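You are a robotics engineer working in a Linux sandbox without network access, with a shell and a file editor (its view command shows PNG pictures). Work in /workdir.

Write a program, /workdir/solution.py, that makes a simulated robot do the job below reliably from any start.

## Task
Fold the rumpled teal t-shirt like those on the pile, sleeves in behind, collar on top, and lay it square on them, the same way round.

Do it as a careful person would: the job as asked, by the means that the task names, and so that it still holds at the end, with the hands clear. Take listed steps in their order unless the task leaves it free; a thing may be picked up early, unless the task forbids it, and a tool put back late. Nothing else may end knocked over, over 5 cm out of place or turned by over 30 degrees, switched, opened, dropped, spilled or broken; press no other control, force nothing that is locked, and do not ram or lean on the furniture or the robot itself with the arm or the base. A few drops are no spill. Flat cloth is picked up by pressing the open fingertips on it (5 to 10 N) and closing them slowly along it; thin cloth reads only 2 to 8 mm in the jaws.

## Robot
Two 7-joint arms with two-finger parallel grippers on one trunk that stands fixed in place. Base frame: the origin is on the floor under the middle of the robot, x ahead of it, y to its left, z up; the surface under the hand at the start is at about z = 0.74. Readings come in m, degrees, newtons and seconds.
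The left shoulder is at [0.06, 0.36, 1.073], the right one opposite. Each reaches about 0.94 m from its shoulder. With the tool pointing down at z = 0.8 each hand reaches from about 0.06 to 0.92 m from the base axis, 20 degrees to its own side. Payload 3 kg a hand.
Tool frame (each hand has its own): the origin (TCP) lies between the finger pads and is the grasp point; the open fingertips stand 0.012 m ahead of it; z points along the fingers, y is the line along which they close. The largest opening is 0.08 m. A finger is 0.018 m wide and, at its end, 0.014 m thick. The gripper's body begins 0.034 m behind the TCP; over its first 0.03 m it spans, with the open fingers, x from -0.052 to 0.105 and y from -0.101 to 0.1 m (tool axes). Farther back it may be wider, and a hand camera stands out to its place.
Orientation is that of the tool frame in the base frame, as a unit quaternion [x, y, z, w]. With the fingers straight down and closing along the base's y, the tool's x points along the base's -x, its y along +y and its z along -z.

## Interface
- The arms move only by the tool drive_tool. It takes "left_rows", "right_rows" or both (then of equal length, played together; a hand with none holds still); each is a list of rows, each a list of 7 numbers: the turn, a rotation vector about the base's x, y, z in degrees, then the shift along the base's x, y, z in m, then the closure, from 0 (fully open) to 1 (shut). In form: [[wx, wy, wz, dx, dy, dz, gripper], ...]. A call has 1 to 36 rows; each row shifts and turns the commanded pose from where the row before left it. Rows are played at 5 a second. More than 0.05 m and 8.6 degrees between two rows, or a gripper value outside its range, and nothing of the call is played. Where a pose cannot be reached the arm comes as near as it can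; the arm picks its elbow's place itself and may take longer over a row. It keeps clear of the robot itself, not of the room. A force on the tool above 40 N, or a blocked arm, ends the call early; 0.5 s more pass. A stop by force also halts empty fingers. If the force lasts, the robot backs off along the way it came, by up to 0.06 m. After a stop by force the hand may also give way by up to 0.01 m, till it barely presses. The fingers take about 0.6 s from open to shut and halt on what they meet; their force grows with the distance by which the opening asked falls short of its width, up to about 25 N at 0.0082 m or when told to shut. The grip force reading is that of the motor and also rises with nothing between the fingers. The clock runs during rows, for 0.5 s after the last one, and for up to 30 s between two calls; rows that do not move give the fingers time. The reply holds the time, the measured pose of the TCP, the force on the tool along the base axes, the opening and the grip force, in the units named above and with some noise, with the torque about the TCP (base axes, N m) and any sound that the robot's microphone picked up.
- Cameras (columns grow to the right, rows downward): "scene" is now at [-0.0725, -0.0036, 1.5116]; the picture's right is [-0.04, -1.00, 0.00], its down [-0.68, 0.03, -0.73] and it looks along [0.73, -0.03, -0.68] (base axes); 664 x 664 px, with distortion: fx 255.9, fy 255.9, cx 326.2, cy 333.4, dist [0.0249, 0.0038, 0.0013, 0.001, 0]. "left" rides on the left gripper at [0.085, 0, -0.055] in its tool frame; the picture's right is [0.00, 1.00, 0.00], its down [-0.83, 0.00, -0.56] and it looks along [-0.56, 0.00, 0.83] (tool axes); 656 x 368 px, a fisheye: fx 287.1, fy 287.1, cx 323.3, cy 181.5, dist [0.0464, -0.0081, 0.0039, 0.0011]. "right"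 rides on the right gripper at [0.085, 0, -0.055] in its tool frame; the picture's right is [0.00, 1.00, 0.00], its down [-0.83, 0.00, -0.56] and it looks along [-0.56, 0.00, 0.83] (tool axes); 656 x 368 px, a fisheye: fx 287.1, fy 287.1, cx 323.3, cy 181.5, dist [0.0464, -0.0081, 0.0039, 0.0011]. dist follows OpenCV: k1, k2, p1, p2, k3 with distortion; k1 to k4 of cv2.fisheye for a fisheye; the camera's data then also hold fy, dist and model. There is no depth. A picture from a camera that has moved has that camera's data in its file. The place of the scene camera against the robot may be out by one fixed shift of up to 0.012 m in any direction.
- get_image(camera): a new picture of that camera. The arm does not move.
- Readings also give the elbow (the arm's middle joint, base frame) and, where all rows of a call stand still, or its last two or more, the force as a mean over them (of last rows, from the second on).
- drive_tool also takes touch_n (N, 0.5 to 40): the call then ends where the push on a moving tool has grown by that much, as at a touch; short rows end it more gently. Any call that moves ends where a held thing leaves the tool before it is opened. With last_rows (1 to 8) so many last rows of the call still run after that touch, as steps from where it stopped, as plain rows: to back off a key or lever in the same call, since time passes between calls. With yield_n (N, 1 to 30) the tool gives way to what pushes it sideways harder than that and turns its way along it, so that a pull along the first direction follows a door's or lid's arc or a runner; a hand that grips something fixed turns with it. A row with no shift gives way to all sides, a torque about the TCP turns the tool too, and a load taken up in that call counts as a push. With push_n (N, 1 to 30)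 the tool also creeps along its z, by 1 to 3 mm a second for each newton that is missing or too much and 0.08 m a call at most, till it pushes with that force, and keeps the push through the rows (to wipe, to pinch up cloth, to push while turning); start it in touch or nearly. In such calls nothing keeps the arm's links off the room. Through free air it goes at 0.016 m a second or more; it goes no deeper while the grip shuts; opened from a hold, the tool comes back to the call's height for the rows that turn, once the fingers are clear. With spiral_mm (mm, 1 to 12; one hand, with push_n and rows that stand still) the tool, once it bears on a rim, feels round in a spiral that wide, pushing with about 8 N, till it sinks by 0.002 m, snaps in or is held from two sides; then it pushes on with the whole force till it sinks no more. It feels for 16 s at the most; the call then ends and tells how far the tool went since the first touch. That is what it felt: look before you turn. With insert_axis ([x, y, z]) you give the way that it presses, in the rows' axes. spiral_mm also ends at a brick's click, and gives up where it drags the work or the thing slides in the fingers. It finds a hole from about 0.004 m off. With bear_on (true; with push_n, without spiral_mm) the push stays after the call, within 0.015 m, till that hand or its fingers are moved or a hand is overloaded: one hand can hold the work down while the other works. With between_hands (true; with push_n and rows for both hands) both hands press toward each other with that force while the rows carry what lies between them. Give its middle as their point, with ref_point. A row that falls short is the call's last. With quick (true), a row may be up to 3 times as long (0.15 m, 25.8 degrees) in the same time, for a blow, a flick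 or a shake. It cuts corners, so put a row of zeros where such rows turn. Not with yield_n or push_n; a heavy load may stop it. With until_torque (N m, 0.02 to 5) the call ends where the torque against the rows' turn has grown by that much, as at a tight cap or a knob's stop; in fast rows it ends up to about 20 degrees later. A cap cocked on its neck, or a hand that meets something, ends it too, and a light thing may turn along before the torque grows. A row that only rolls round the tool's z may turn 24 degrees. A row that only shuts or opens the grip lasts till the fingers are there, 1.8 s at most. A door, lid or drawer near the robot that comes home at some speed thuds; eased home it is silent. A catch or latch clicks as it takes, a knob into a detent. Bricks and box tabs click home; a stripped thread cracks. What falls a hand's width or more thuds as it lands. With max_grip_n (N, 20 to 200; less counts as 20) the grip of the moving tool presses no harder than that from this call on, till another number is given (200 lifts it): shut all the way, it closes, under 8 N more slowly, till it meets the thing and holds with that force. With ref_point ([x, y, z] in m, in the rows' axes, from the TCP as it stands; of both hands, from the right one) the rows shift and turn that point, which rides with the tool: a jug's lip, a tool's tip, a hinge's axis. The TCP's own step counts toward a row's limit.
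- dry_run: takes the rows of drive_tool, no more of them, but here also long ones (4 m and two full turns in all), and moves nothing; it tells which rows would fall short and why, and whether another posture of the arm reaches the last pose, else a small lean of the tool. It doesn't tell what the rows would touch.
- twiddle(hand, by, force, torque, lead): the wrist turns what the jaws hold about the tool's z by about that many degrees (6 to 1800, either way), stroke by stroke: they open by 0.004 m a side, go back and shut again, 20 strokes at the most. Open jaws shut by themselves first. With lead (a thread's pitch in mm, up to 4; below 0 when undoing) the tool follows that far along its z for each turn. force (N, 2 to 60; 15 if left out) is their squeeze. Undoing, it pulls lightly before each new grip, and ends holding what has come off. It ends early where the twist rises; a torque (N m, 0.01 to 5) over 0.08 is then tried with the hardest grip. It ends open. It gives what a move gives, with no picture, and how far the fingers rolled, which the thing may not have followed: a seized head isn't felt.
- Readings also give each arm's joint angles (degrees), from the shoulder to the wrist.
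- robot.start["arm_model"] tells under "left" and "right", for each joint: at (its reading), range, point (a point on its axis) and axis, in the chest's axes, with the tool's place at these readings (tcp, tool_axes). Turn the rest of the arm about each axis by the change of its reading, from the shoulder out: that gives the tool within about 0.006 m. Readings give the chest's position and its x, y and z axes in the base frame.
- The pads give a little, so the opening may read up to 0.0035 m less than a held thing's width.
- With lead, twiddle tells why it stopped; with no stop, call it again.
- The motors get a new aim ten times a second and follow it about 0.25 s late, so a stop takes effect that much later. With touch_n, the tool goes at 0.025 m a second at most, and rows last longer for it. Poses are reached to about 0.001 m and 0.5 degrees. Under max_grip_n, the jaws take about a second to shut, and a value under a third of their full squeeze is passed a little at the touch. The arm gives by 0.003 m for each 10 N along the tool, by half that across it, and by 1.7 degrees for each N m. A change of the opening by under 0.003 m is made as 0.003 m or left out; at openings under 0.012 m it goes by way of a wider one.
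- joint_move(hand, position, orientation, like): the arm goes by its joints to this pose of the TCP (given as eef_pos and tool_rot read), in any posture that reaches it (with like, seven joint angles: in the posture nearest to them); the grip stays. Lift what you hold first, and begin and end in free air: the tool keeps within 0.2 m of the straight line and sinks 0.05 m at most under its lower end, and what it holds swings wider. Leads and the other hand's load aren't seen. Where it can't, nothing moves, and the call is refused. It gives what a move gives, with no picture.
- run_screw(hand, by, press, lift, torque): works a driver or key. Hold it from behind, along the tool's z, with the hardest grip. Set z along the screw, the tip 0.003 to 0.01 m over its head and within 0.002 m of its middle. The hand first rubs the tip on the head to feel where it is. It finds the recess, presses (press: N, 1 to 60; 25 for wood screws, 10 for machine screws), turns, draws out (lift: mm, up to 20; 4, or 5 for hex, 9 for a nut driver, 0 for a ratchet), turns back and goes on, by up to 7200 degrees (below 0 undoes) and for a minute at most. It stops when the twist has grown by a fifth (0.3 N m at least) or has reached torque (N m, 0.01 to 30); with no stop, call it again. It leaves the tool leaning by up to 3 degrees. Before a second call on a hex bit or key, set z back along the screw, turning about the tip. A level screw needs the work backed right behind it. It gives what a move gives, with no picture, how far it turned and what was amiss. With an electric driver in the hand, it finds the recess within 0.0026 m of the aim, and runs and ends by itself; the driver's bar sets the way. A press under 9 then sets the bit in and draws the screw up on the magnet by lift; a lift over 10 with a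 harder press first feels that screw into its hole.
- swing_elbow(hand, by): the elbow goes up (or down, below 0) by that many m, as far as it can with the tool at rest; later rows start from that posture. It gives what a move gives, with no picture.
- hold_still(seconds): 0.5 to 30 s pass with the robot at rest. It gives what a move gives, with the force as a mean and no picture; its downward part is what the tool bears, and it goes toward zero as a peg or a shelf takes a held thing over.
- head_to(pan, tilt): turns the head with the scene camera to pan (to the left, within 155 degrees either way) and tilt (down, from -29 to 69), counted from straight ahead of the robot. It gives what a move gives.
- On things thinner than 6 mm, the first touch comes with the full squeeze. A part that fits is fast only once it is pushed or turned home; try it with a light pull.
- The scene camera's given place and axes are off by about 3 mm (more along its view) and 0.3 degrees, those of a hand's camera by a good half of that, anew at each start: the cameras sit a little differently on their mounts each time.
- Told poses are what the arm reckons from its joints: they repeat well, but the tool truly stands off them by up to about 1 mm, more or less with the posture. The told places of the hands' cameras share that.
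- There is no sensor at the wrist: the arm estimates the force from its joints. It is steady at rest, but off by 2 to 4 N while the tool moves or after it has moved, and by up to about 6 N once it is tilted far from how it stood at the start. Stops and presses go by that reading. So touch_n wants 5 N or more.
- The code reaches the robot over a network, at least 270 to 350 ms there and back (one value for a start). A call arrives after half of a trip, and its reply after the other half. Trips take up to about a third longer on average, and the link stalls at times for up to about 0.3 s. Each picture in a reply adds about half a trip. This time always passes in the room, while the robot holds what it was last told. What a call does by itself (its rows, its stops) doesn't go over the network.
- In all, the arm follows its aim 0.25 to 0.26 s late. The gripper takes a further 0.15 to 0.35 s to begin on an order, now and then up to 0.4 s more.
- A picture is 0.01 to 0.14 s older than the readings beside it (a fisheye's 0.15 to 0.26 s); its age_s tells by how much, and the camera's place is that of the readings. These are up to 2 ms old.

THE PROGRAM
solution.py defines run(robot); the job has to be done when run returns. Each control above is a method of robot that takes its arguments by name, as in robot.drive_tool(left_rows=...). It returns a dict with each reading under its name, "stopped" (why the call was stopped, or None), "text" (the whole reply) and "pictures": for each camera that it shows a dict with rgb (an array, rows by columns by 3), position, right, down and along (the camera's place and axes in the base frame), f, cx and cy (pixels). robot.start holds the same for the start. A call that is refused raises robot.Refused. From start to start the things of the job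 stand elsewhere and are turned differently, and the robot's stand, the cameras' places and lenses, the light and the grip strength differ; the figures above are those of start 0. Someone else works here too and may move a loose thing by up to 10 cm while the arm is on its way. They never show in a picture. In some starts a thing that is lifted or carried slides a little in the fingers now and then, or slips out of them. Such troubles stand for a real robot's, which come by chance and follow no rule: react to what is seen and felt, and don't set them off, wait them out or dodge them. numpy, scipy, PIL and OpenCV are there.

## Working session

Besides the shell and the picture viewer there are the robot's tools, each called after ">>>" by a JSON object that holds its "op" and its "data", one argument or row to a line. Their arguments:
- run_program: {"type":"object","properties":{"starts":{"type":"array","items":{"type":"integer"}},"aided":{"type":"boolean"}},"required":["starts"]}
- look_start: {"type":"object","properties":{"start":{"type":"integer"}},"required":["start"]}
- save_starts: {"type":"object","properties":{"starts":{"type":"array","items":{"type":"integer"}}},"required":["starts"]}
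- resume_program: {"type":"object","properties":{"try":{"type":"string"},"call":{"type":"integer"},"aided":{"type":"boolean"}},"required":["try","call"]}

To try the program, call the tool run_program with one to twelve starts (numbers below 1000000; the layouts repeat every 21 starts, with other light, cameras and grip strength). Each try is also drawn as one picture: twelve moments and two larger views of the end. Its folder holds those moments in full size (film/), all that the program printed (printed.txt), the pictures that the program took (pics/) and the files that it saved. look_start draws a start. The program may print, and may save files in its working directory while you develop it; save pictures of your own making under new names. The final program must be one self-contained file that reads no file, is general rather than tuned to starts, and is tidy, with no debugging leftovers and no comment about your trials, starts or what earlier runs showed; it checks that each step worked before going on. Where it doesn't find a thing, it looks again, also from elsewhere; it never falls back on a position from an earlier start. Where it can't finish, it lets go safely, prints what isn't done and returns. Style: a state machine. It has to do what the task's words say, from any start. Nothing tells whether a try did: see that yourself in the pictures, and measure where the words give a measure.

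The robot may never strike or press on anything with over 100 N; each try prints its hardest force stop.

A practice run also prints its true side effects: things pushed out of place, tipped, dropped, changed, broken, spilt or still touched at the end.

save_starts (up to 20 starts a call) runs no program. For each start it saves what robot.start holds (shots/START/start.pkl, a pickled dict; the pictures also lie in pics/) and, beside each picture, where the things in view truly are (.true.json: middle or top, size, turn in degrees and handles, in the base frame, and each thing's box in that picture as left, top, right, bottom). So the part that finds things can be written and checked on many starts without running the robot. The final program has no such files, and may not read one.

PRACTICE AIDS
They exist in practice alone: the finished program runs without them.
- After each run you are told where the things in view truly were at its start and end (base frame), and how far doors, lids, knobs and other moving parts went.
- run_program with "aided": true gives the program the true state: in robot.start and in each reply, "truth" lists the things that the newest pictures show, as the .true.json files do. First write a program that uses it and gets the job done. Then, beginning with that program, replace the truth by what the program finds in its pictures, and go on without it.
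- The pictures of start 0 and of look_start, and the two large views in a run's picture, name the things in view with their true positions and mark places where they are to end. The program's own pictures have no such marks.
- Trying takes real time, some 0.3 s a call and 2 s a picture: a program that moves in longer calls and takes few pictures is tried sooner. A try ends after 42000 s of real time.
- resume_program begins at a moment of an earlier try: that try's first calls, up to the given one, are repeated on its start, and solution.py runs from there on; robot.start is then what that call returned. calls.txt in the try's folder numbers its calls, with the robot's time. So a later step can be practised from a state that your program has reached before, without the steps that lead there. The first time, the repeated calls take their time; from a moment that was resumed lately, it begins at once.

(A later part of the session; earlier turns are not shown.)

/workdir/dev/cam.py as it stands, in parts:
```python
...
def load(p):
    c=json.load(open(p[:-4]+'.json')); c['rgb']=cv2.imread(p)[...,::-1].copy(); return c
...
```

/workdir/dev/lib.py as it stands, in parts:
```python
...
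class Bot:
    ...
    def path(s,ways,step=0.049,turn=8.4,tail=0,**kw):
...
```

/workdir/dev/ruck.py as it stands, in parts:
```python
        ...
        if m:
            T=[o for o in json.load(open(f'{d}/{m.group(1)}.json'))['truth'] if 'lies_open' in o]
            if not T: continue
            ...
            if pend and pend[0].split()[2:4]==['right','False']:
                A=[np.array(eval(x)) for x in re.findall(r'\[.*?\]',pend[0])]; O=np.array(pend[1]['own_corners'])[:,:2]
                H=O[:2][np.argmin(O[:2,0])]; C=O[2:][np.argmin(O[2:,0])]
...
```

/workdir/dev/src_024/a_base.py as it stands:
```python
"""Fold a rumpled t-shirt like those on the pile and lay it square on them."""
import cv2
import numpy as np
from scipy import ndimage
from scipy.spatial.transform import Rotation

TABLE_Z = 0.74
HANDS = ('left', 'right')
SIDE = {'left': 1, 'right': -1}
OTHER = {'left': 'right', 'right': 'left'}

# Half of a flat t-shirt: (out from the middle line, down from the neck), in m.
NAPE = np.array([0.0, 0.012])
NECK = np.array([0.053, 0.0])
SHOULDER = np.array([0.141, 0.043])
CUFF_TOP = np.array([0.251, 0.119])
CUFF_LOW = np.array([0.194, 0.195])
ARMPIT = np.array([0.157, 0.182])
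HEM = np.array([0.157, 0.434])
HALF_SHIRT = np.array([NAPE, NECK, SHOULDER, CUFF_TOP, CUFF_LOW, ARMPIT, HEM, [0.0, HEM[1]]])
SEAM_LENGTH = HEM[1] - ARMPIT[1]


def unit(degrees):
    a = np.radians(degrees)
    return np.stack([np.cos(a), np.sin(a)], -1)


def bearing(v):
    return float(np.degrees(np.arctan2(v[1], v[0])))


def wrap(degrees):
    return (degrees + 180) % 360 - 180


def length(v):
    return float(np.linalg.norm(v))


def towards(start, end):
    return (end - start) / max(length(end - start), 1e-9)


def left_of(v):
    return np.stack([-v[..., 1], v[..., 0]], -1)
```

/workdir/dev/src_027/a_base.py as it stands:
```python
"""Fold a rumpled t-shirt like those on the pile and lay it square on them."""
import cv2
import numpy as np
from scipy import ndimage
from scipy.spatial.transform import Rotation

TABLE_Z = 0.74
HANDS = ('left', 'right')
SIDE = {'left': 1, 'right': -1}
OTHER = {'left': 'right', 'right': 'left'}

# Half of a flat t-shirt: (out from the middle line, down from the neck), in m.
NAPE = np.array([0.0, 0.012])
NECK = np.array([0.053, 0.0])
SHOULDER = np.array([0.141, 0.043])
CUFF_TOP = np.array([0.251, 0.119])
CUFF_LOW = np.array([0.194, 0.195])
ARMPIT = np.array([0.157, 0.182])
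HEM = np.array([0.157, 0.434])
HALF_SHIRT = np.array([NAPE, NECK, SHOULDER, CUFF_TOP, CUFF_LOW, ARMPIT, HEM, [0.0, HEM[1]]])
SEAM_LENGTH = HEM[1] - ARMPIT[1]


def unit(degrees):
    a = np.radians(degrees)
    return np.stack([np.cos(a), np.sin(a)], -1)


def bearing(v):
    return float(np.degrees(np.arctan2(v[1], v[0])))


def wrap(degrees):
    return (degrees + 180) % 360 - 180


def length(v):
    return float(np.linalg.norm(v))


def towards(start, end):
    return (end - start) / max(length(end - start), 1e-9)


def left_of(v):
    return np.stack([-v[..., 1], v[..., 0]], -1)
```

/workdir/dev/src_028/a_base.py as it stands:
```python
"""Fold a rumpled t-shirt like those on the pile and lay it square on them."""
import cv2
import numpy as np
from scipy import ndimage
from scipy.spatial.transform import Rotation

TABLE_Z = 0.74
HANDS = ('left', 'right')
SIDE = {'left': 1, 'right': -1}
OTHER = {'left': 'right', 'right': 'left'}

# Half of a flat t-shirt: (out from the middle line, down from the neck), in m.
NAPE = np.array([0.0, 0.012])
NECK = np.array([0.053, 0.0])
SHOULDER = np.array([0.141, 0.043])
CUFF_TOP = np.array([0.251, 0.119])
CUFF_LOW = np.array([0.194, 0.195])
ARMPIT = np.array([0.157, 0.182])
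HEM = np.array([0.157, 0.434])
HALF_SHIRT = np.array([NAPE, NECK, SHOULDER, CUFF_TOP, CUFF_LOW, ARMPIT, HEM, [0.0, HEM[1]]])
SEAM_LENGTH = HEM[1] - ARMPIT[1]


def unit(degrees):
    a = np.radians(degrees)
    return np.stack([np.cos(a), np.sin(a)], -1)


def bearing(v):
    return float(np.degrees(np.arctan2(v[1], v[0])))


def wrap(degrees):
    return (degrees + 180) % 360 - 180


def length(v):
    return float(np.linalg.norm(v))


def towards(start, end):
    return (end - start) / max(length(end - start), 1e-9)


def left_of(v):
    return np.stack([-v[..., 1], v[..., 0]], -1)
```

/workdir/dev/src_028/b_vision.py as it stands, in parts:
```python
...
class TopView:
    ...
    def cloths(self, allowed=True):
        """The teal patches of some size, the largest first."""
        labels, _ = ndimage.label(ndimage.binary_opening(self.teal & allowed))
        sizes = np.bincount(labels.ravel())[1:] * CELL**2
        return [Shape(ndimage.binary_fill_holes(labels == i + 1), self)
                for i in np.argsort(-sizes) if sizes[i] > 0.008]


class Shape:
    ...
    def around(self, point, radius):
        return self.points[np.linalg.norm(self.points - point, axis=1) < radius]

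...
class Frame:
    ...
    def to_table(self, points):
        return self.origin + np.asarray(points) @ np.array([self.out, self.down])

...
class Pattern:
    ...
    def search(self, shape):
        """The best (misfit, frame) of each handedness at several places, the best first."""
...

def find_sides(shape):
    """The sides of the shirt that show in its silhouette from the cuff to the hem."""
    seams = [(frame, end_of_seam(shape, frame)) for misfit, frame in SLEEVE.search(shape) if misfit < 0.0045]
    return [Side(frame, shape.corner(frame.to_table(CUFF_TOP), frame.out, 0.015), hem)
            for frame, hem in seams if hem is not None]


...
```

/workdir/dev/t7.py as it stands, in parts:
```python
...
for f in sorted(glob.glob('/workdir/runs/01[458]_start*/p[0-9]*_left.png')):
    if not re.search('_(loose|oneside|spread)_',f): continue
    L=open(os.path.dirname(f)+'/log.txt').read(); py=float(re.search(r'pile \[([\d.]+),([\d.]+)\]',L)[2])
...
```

View /workdir/dev/o.png

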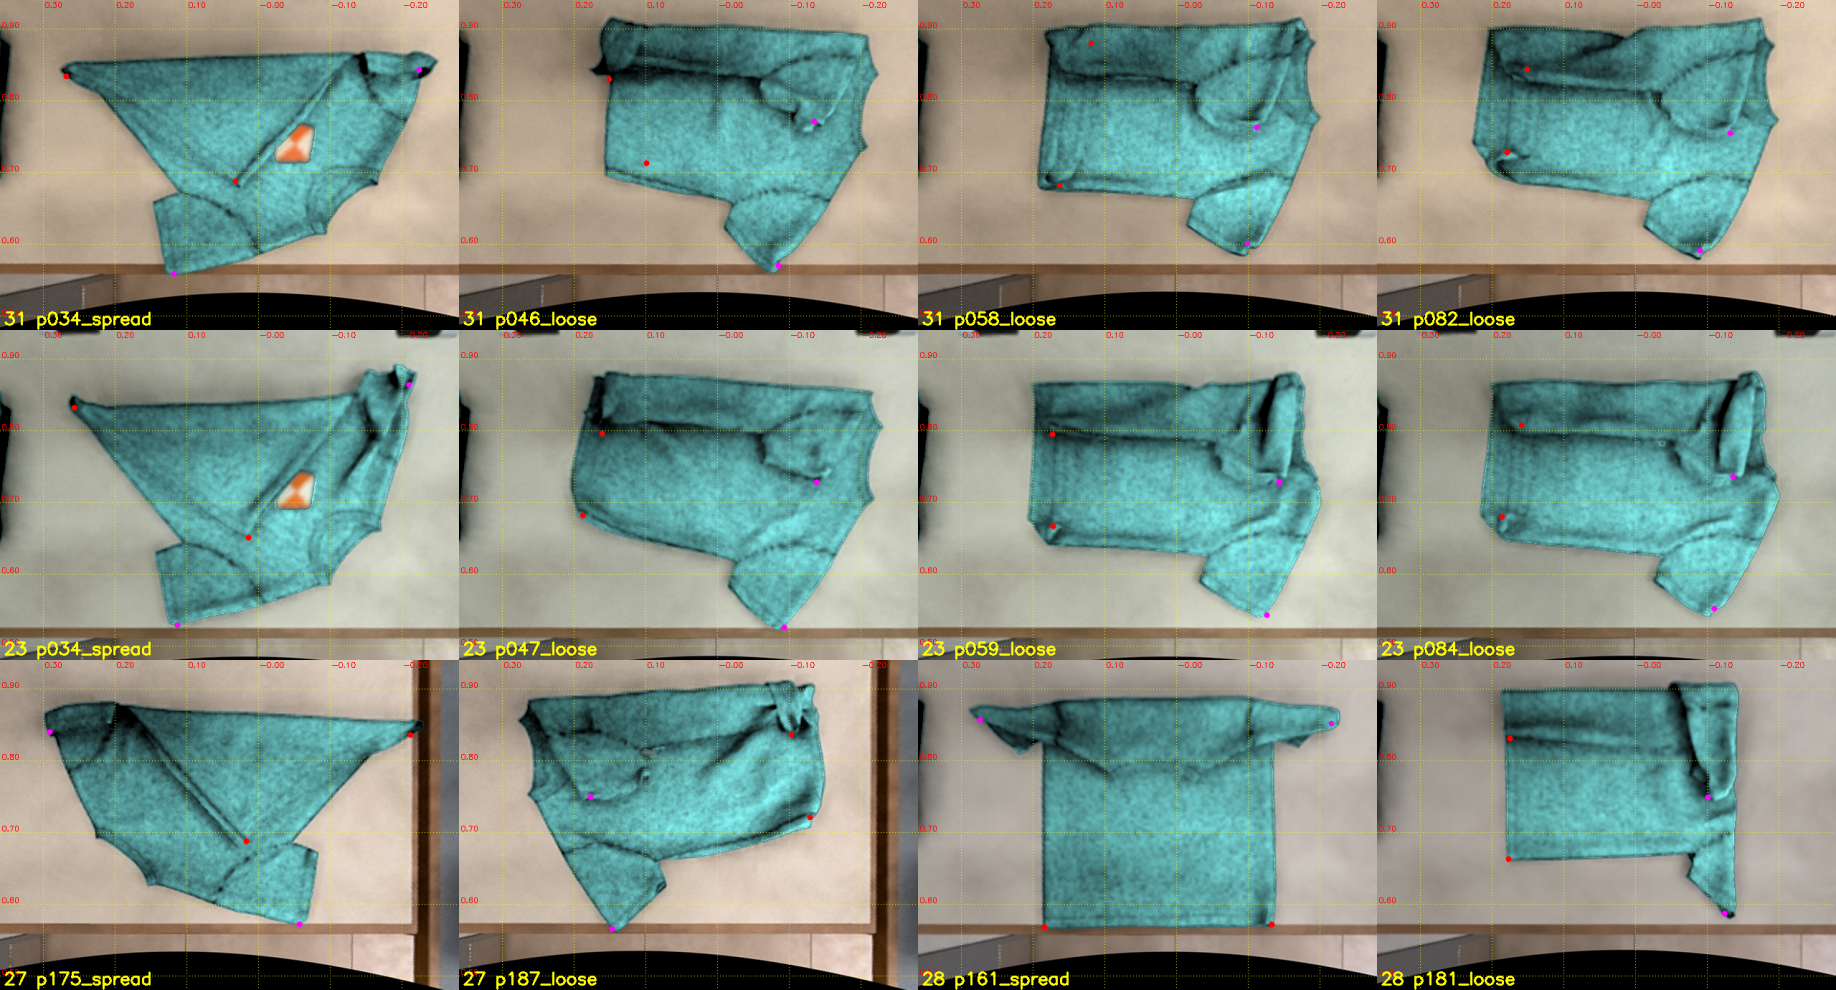

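```bash
cd /workdir/runs; for d in 018_* 023_* 024_* 027_* 028_*; do [ -f $d/log.txt ] && awk -v d=$d '/^state take_side/{s=1} /^state fold_near/{s=0; printf "N "} /^try/{if(s)r=$4} /^face up/{printf "%s%s ", (r=="True"?"R":"w"), ($3=="True"?"u":"d")} /^state spread/{printf "| "} END{print ""}' $d/log.txt; done | sort | uniq -c | sort -rn; cd ../dev; for k in 23 31; do python3 - <<E
import re,numpy as np
ns={}; exec(open('src/a_base.py').read()+open('src/b_vision.py').read(),ns)
from cam import load
import glob
for f in sorted(glob.glob('/workdir/runs/028_start$k/p*_left.png')):
    if re.search('loose|oneside',f):
        sh=[c for c in ns['TopView'](load(f),0.745).cloths() if c.centre[1]<0.25][0]
        print($k,f[-22:-9],[round(float(np.linalg.norm(s.hem-s.frame.to_table(ns['ARMPIT']))),3) for s in ns['find_sides'](sh)],end='; ')
print()
E
done; python3 - <<'E'
import re,numpy as np,glob,json
ns={}; exec(open('/workdir/dev/src/a_base.py').read()+open('/workdir/dev/src/b_vision.py').read(),ns)
import sys; sys.path.insert(0,'/workdir/dev')
from cam import load
R=[]
for f in sorted(glob.glob('/workdir/runs/02[78]_start*/p*_left.png')):
    if re.search('loose|oneside',f):
        c=load(f); T=[o for o in c['truth'] if 'lies_open' in o]
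        if not T or T[0]['lies_open']<0.5: continue
        sh=[s for s in ns['TopView'](c,0.745).cloths() if s.centre[1]<0.25][0]
        for s in ns['find_sides'](sh):
            if s.frame.out[0]>-0.8: continue
            e=min(np.linalg.norm(np.array(p[:2])-s.hem) for p in T[0]['own_corners'][:2])
            R.append((round(float(np.linalg.norm(s.hem-s.frame.to_table(ns['ARMPIT']))),3),round(float(e),3),round(float(len(sh.around(s.hem,0.025))*4e-6/(np.pi*0.025**2)*360)),f.split('/')[3][4:].replace('start','')+':'+f.split('/')[4][1:4]))
print([r for r in sorted(R) if r[0]<0.247 or r[1]>0.01]); G=np.array([r[:3] for r in R if r[1]<=0.01]); print(len(G),G.min(0),G.mean(0),G.max(0),np.sort(G[:,2])[-8:])
E
```

```text
     32 | Rd wu wd N 
      4 
      3 | Ru wd N 
      1 | | Rd wu wd N 
      1 | | 
      1 | Ru Rd wu wd 
      1 | Rd | Ru wd N 
      1 | Rd wu | 
      1 | Rd wu wd wu wd wu wd N | Ru Rd 
      1 | Rd wu wd wu wd N | Rd | Rd 
      1 | Rd wu wd wu wd N 
      1 | Rd wu wd N | | Rd | 
      1 | Rd wu wd N | 
      1 | Rd Ru wd N 
      1 | Rd Ru Rd Ru wd N | Ru wd N 
      1 | Rd Ru Rd Ru Rd Ru Rd | Ru Rd wu wd 
23 23/p007_loose []; 23 23/p047_loose [0.232]; 23 23/p059_loose [0.234]; 23 23/p071_loose [0.235]; 23 23/p084_loose [0.25]; 23 /p096_oneside [0.234]; 23 23/p164_loose [0.258]; 23 /p176_oneside [0.253]; 
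31 31/p007_loose []; 31 31/p046_loose [0.18]; 31 31/p058_loose [0.217, 0.218]; 31 31/p070_loose [0.206, 0.254]; 31 31/p082_loose [0.232]; 31 31/p094_loose [0.231]; 31 31/p106_loose [0.238]; 31 31/p118_loose [0.232]; 31 31/p125_loose []; 31 31/p166_loose [0.233]; 31 31/p178_loose [0.259]; 31 31/p190_loose [0.259]; 31 /p202_oneside [0.255]; 
[(0.18, 0.057, 125, '31:046'), (0.206, 0.025, 145, '31:070'), (0.217, 0.01, 137, '27:187'), (0.217, 0.028, 120, '31:058'), (0.225, 0.034, 155, '27:199'), (0.231, 0.021, 161, '31:094'), (0.232, 0.006, 140, '23:047'), (0.232, 0.014, 154, '31:118'), (0.232, 0.031, 164, '31:082'), (0.233, 0.014, 114, '31:166'), (0.234, 0.013, 158, '23:096'), (0.234, 0.021, 163, '23:059'), (0.235, 0.014, 157, '23:071'), (0.238, 0.005, 142, '26:045'), (0.238, 0.022, 164, '31:106'), (0.25, 0.023, 164, '23:084'), (0.253, 0.015, 135, '23:176'), (0.254, 0.014, 114, '63:044'), (0.254, 0.015, 145, '26:057'), (0.255, 0.014, 107, '29:047'), (0.259, 0.011, 98, '31:190'), (0.26, 0.013, 109, '25:035')]
75 [2.17e-01 1.00e-03 9.40e+01] [2.57120000e-01 4.62666667e-03 1.11800000e+02] [2.67e-01 1.00e-02 1.42e+02] [122. 123. 126. 132. 137. 140. 142. 142.]
```

```bash
cd /workdir/dev; ls; ls src; wc -l src/*; cat build.sh; cat src/a_base.py
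```

```text
big.py
build.sh
cam.py
cmp.py
common.py
dig.sh
dock.py
e1.py
e10.py
e11.py
e12.py
e13.py
e2.py
e3.py
e4.py
e5.py
e6.py
e7.py
e8.py
e9.py
fake.py
fake2.py
flow.sh
ik.py
jt.py
laid.py
lanes.py
lib.py
o.png
o1.png
pile.py
probe.sh
replay.py
ruck.py
sc.py
seq.py
skew.py
src
src_009
src_014
src_015
src_018
src_023
src_024
src_027
src_028
t1.py
t2.py
t3.py
t4.py
t5.py
t6.py
t7.py
t8.py
top.py
v0.py
v1.py
vary.py
vis.py
a_base.py
b_vision.py
c_arms.py
d_job.py
z_dev.py
   48 src/a_base.py
  313 src/b_vision.py
  257 src/c_arms.py
  797 src/d_job.py
   60 src/z_dev.py
 1475 total
cd /workdir/dev; cat src/a_base.py src/b_vision.py src/c_arms.py src/d_job.py src/z_dev.py lanes.py vary.py > ../solution.py
"""Fold a rumpled t-shirt like those on the pile and lay it square on them."""
import cv2
import numpy as np
from scipy import ndimage
from scipy.spatial.transform import Rotation

TABLE_Z = 0.74
HANDS = ('left', 'right')
SIDE = {'left': 1, 'right': -1}
OTHER = {'left': 'right', 'right': 'left'}

# Half of a flat t-shirt: (out from the middle line, down from the neck), in m.
NAPE = np.array([0.0, 0.012])
NECK = np.array([0.053, 0.0])
SHOULDER = np.array([0.141, 0.043])
CUFF_TOP = np.array([0.251, 0.119])
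CUFF_LOW = np.array([0.194, 0.195])
ARMPIT = np.array([0.157, 0.182])
HEM = np.array([0.157, 0.434])
HALF_SHIRT = np.array([NAPE, NECK, SHOULDER, CUFF_TOP, CUFF_LOW, ARMPIT, HEM, [0.0, HEM[1]]])
SEAM_LENGTH = HEM[1] - ARMPIT[1]


def unit(degrees):
    a = np.radians(degrees)
    return np.stack([np.cos(a), np.sin(a)], -1)


def bearing(v):
    return float(np.degrees(np.arctan2(v[1], v[0])))


def wrap(degrees):
    return (degrees + 180) % 360 - 180


def length(v):
    return float(np.linalg.norm(v))


def towards(start, end):
    return (end - start) / max(length(end - start), 1e-9)


def left_of(v):
    return np.stack([-v[..., 1], v[..., 0]], -1)
```

```bash
cd /workdir/dev; cat src/b_vision.py
```

```text
# ---------------------------------------------------------------- seeing

CELL = 0.002
GRID_CORNER = np.array([1.15, 0.80])
GRID = GRID_CORNER - CELL * np.moveaxis(np.indices((400, 650)), 0, -1)


def to_cells(points):
    return (GRID_CORNER - np.asarray(points)) / CELL


def project(picture, points):
    """Pixels at which points of the base frame show in a picture."""
    rays = points - np.asarray(picture['position'])
    x, y, z = (rays @ np.asarray(picture[axis]) for axis in ('right', 'down', 'along'))
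    k = picture['dist']
    if picture['model'] == 'fisheye':
        r = np.hypot(x, y) + 1e-12
        a = np.arctan2(r, z)
        scale = a * (1 + a**2 * (k[0] + a**2 * (k[1] + a**2 * (k[2] + a**2 * k[3])))) / r
        u, v = x * scale, y * scale
    else:
        x, y = x / np.maximum(z, 1e-3), y / np.maximum(z, 1e-3)
        r2 = x * x + y * y
        scale = 1 + r2 * (k[0] + r2 * (k[1] + r2 * k[4]))
        u = x * scale + 2 * k[2] * x * y + k[3] * (r2 + 2 * x * x)
        v = y * scale + k[2] * (r2 + 2 * y * y) + 2 * k[3] * x * y
    return np.stack([picture['cx'] + picture['f'] * u, picture['cy'] + picture['fy'] * v], -1)


class TopView:
    """A picture redrawn as seen from above, true to scale at height z."""

    def __init__(self, picture, z):
        self.z, self.eye = z, np.asarray(picture['position'])
        pixels = project(picture, np.dstack([GRID, np.full(GRID.shape[:2], z)])).astype(np.float32)
        rgb = cv2.remap(np.ascontiguousarray(picture['rgb']), pixels, None, cv2.INTER_LINEAR)
        self.rgb = cv2.GaussianBlur(rgb, (0, 0), 0.8).astype(np.float32)
        r, g, b = np.moveaxis(self.rgb, -1, 0)
        self.teal = (r < 0.7 * np.minimum(g, b) - 4) & (b > 0.7 * g) & (g > 0.7 * b)
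        self.orange = (r > 1.2 * g + 10) & (r > 1.4 * b)

    def shadow(self, corners, top):
        """The cells that an upright box with this footprint hides."""
        lid = self.eye[:2] + (corners - self.eye[:2]) * (self.eye[2] - self.z) / (self.eye[2] - top)
        cells = np.round(to_cells(np.vstack([corners, lid]))[:, ::-1]).astype(np.int32)
        return cv2.fillConvexPoly(np.zeros(self.teal.shape, np.uint8), cv2.convexHull(cells), 1) > 0

    def print_near(self, guess, radius):
        """The middle of the orange print that lies nearest to a guess, or None."""
        labels, count = ndimage.label(ndimage.binary_dilation(self.orange, iterations=4))
        marks = [GRID[(labels == i + 1) & self.orange] for i in range(count)]
        middles = [mark.mean(0) for mark in marks if 2e-4 < len(mark) * CELL**2 < 3e-3]
        return min((m for m in middles if length(m - guess) < radius), key=lambda m: length(m - guess), default=None)

    def cloths(self, allowed=True):
        """The teal patches of some size, the largest first."""
        labels, _ = ndimage.label(ndimage.binary_opening(self.teal & allowed))
        sizes = np.bincount(labels.ravel())[1:] * CELL**2
        return [Shape(ndimage.binary_fill_holes(labels == i + 1), self)
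                for i in np.argsort(-sizes) if sizes[i] > 0.008]


class Shape:
    """The silhouette of a piece of cloth on the table."""

    def __init__(self, mask, view):
        self.mask, self.view = mask, view
        self.points = GRID[mask]
        self.centre = self.points.mean(0)
        self.area = len(self.points) * CELL**2
        contour = max(cv2.findContours(mask.astype(np.uint8), cv2.RETR_EXTERNAL, cv2.CHAIN_APPROX_NONE)[0], key=len)
        self.outline = GRID[contour[:, 0, 1], contour[:, 0, 0]]
        inside, outside = (cv2.distanceTransform(m.astype(np.uint8), cv2.DIST_L2, 5) for m in (mask, ~mask))
        self.depths = CELL * np.where(mask, inside - 0.5, 0.5 - outside)
        self.shows_print = (mask & view.orange).sum() * CELL**2 > 1e-4

    def depth(self, points, order=1):
        """How far points lie inside the outline; negative outside."""
        return ndimage.map_coordinates(self.depths, np.moveaxis(to_cells(points), -1, 0), order=order, mode='nearest')

    def around(self, point, radius):
        return self.points[np.linalg.norm(self.points - point, axis=1) < radius]

    def farthest_from(self, point):
        return self.outline[np.argmax(np.linalg.norm(self.outline - point, axis=1))]

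    def corner(self, guess, outward, radius=0.03):
        """The point of the outline near a guess that stands out most in a direction."""
        gaps = np.linalg.norm(self.outline - guess, axis=1)
        near = self.outline[gaps < max(radius, gaps.min() + CELL)]
        height = near @ outward
        return near[height > height.max() - CELL].mean(0)

    def inward(self, tip):
        return towards(tip, self.around(tip, 0.04).mean(0))


class Frame:
    """Where a flat shirt lies: its neck, the way down to its hem and the way out to one side."""

    def __init__(self, origin, down, out):
        self.origin, self.down, self.out = origin, down, out

    def to_table(self, points):
        return self.origin + np.asarray(points) @ np.array([self.out, self.down])

    def to_shirt(self, points):
        return (points - self.origin) @ np.array([self.out, self.down]).T


class Pattern:
    """A stretch of the flat shirt's outline, to be found in a silhouette."""

    def __init__(self, corners):
        whole = np.vstack([HALF_SHIRT, HALF_SHIRT[::-1] * [-1, 1]]).astype(np.float32)
        probes = []
        for a, b in zip(corners, corners[1:]):
            across = 0.008 * left_of(towards(a, b))
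            for p in np.linspace(a, b, round(length(b - a) / 0.012), endpoint=False):
                probes += [p - across, p, p + across]
        self.probes = np.array(probes)
        self.depths = np.array([cv2.pointPolygonTest(whole, tuple(p), True) for p in self.probes])

    def misfits(self, shape, poses, mirror, order=1):
        """Mean miss in m for each pose: where the cuff's top lies, and the bearing of the hem."""
        down = unit(poses[:, 2])[:, None]
        local = self.probes - CUFF_TOP
        points = poses[:, None, :2] + local[:, :1] * mirror * left_of(down) + local[:, 1:] * down
        return np.minimum(np.abs(shape.depth(points, order) - self.depths), 0.015).mean(1)

    def settle(self, shape, pose, mirror):
        steps = np.moveaxis(np.indices((3, 3, 3)), 0, -1).reshape(-1, 3) - 1
        for size in [4] * 4 + [2] * 4 + [1] * 4 + [0.5] * 3:
            poses = pose + steps * size * np.array([0.001, 0.001, 0.5])
            misfits = self.misfits(shape, poses, mirror)
            pose = poses[np.argmin(misfits)]
        down = unit(pose[2])
        out = mirror * left_of(down)
        return misfits.min(), Frame(pose[:2] - CUFF_TOP[0] * out - CUFF_TOP[1] * down, down, out)

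    def search(self, shape):
        """The best (misfit, frame) of each handedness at several places, the best first."""
        tips = shape.outline[::4]
        turns = np.arange(0, 360, 6)
        poses = np.column_stack([np.repeat(tips, len(turns), 0), np.tile(turns, len(tips))])
        found = []
        for mirror in (1, -1):
            misfits = self.misfits(shape, poses, mirror, order=0)
            for _ in range(6):
                best = poses[np.argmin(misfits)]
                found.append(self.settle(shape, best, mirror))
                misfits[np.linalg.norm(poses[:, :2] - best[:2], axis=1) < 0.05] = np.inf
        return sorted(found, key=lambda fit: fit[0])

    def refit(self, shape, frame):
        pose = np.append(frame.to_table(CUFF_TOP), bearing(frame.down))
        return self.settle(shape, pose, np.sign(frame.out @ left_of(frame.down)))


SLEEVE = Pattern([SHOULDER, CUFF_TOP, CUFF_LOW, ARMPIT, ARMPIT + [0, 0.07]])
WHOLE_SIDE = Pattern([NECK * [-1, 1], *HALF_SHIRT])


class Side:
    """The top of a sleeve's cuff and the hem's corner below it; whole if none of the seam is tucked under."""

    def __init__(self, frame, cuff, hem):
        self.frame, self.cuff, self.hem = frame, cuff, hem
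        self.whole = length(hem - frame.to_table(ARMPIT)) > SEAM_LENGTH - 0.012


def end_of_seam(shape, frame):
    """Follows the outline down from an armpit to the hem's corner; None where there is none."""
    armpit = frame.to_table(ARMPIT)
    start = np.argmin(np.linalg.norm(shape.outline - armpit, axis=1))
    seams = [np.roll(shape.outline, -start, 0)[::way] for way in (1, -1)]
    seam = min(seams, key=lambda s: length(s[30] - (armpit + 0.06 * frame.down)))
    reach = np.linalg.norm(seam - armpit, axis=1)
    seam = seam[:min(200, np.argmax(np.append(reach, 1) > SEAM_LENGTH + 0.045))]
    first = np.argmax(reach > SEAM_LENGTH - 0.1)
    if not 0 < first < len(seam):
        return None
    down = towards(armpit, seam[first])
    out = left_of(down) * np.sign(left_of(down) @ frame.out)
    last = first + np.argmax(seam[first:] @ (down + out))
    bulge = np.abs((seam[:last] - armpit) @ left_of(towards(armpit, seam[last]))).max()
    return seam[last] if first < last < len(seam) - 5 and bulge < 0.03 and down @ frame.down > 0.8 else None


def find_sides(shape):
    """The sides of the shirt that show in its silhouette from the cuff to the hem."""
    seams = [(frame, end_of_seam(shape, frame)) for misfit, frame in SLEEVE.search(shape) if misfit < 0.0045]
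    return [Side(frame, shape.corner(frame.to_table(CUFF_TOP), frame.out, 0.015), hem)
            for frame, hem in seams if hem is not None]


def side_of_triangle(shape):
    """The side of a shirt that lies doubled along its diagonal: from the apex to the nearer end."""
    end = shape.farthest_from(shape.centre)
    ends = [end, shape.farthest_from(end)]
    apex = shape.outline[np.argmax(np.abs((shape.outline - end) @ left_of(towards(*ends))))]
    hem = min(ends, key=lambda point: length(point - apex))
    if shape.area < 0.07 or abs(length(hem - apex) - length(HEM - CUFF_TOP)) > 0.04:
        return []
    mirror = np.sign((apex - shape.centre) @ left_of(hem - apex))
    down = unit(bearing(hem - apex) + mirror * (bearing(HEM - CUFF_TOP) - 90))
    out = mirror * left_of(down)
    return [Side(Frame(apex - CUFF_TOP[0] * out - CUFF_TOP[1] * down, down, out), apex, hem)]


def edge_line(along, across, low, high, sign):
    """Straight line (slope, offset) through one long edge between low and high, and its waviness."""
    stations = np.arange(low, high, 0.01)
    edge = np.array([sign * (np.max(sign * across[np.abs(along - s) < 0.005], initial=-1) + CELL / 2)
                     for s in stations])
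    line = np.polyfit(stations, edge, 1)
    return line, np.abs(edge - np.polyval(line, stations)).max()


class Oblong:
    """A folded shirt as a rectangle; axis points from its foot to its head."""

    def __init__(self, shape, axis):
        for _ in range(3):
            along, across = ((shape.points - shape.centre) @ v for v in (axis, left_of(axis)))
            low, high = min(along.min() + 0.025, -0.01), max(along.max() - 0.035, 0.01)
            (left, wavy_l), (right, wavy_r) = (edge_line(along, across, low, high, sign) for sign in (1, -1))
            self.axis = axis
            axis = unit(bearing(axis) + np.degrees(np.arctan((left[0] + right[0]) / 2)))
        self.across = left_of(self.axis)
        self.widths = np.polyval(left - right, [low, high])
        self.width, self.wavy = self.widths.mean(), max(wavy_l, wavy_r)
        self.flare = np.degrees(np.arctan((left[0] - right[0]) / 2))
        middle = (left[1] + right[1]) / 2
        half = max(0.35 * self.width, 0.01)
        foot, _ = edge_line(across, along, middle - half, middle + half, -1)
        start = np.polyval(foot, middle)
        self.skew = np.degrees(np.arctan(foot[0]))
        self.length = along.max() + CELL / 2 - start
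        self.foot = shape.centre + middle * self.across + start * self.axis
        self.centre = self.foot + self.axis * self.length / 2
        self.notch = along.max() - along[np.abs(across - middle) < 0.01].max(initial=-1)
        self.fill = shape.area / (self.width * self.length)

    def put(self, centre, axis):
        self.centre, self.axis, self.across = centre, axis, left_of(axis)
        self.foot = centre - axis * self.length / 2

    def corners(self, margin=0.0):
        a, b = (self.length / 2 + margin) * self.axis, (self.width / 2 + margin) * self.across
        return self.centre + np.array([a + b, a - b, -a - b, b - a])

    def local(self, points):
        """Points as (along, across) from the middle."""
        return (points - self.centre) @ np.array([self.axis, self.across]).T

    def overhang(self, points):
        """How far points lie beyond the edges; negative inside."""
        return (np.abs(self.local(points)) - np.array([self.length, self.widths.max()]) / 2).max(-1)


def edge_normals(shape):
    return unit(cv2.minAreaRect(shape.outline.astype(np.float32))[2] + 90 * np.arange(4))


def squared_up(shape, axis):
    """The oblong whose head is the side of a silhouette that faces along an axis."""
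    return Oblong(shape, max(edge_normals(shape), key=lambda normal: normal @ axis))


def as_folded_shirt(shape):
    """The oblong whose head is the side of a silhouette that has the neck's notch."""
    return max((Oblong(shape, normal) for normal in edge_normals(shape)), key=lambda box: box.notch)


def find_stack(cloths):
    """The silhouette that is a neatly folded shirt with its print up, or None."""
    for cloth in cloths:
        if cloth.shows_print and cloth.area > 0.02:
            box = as_folded_shirt(cloth)
            if box.wavy < 0.012 and box.fill > 0.88:
                return cloth
    return None


def print_height(pictures, guess):
    """The height at which two pictures from different places show a print at the same spot."""
    levels = (TABLE_Z, TABLE_Z + 0.06)
    spots = [[TopView(picture, z).print_near(guess, 0.12) for picture in pictures] for z in levels]
    if any(spot is None for pair in spots for spot in pair):
        return None
    low, high = (first - second for first, second in spots)
    return levels[0] + (levels[1] - levels[0]) * (low @ (low - high)) / length(low - high)**2


def find_mat(view, shirt):
    """The near and the right edge of the even surface on which the shirt lies."""
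    ring = (shirt.depths < -0.01) & (shirt.depths > -0.04)
    blue = view.rgb[..., 2] / np.median(view.rgb[ring][:, 2])
    blue[ndimage.binary_dilation(view.teal | shirt.mask, iterations=4)] = np.nan
    row, column = to_cells(shirt.centre).astype(int)
    edges = []
    for band, start in ((blue[:, column - 90:column + 90], row), (blue[row - 40:row + 90].T, column)):
        profile = np.ma.median(np.ma.masked_invalid(band[start:]), axis=1).filled(1)
        drop = profile[4:] / np.maximum(profile[:-4], 0.01)
        first = np.argmax(drop < 0.8)
        if drop[first] >= 0.8:
            return None
        edges.append(start + first + np.argmin(drop[first:first + 4]) + 2)
    return GRID_CORNER - CELL * np.array(edges)
```

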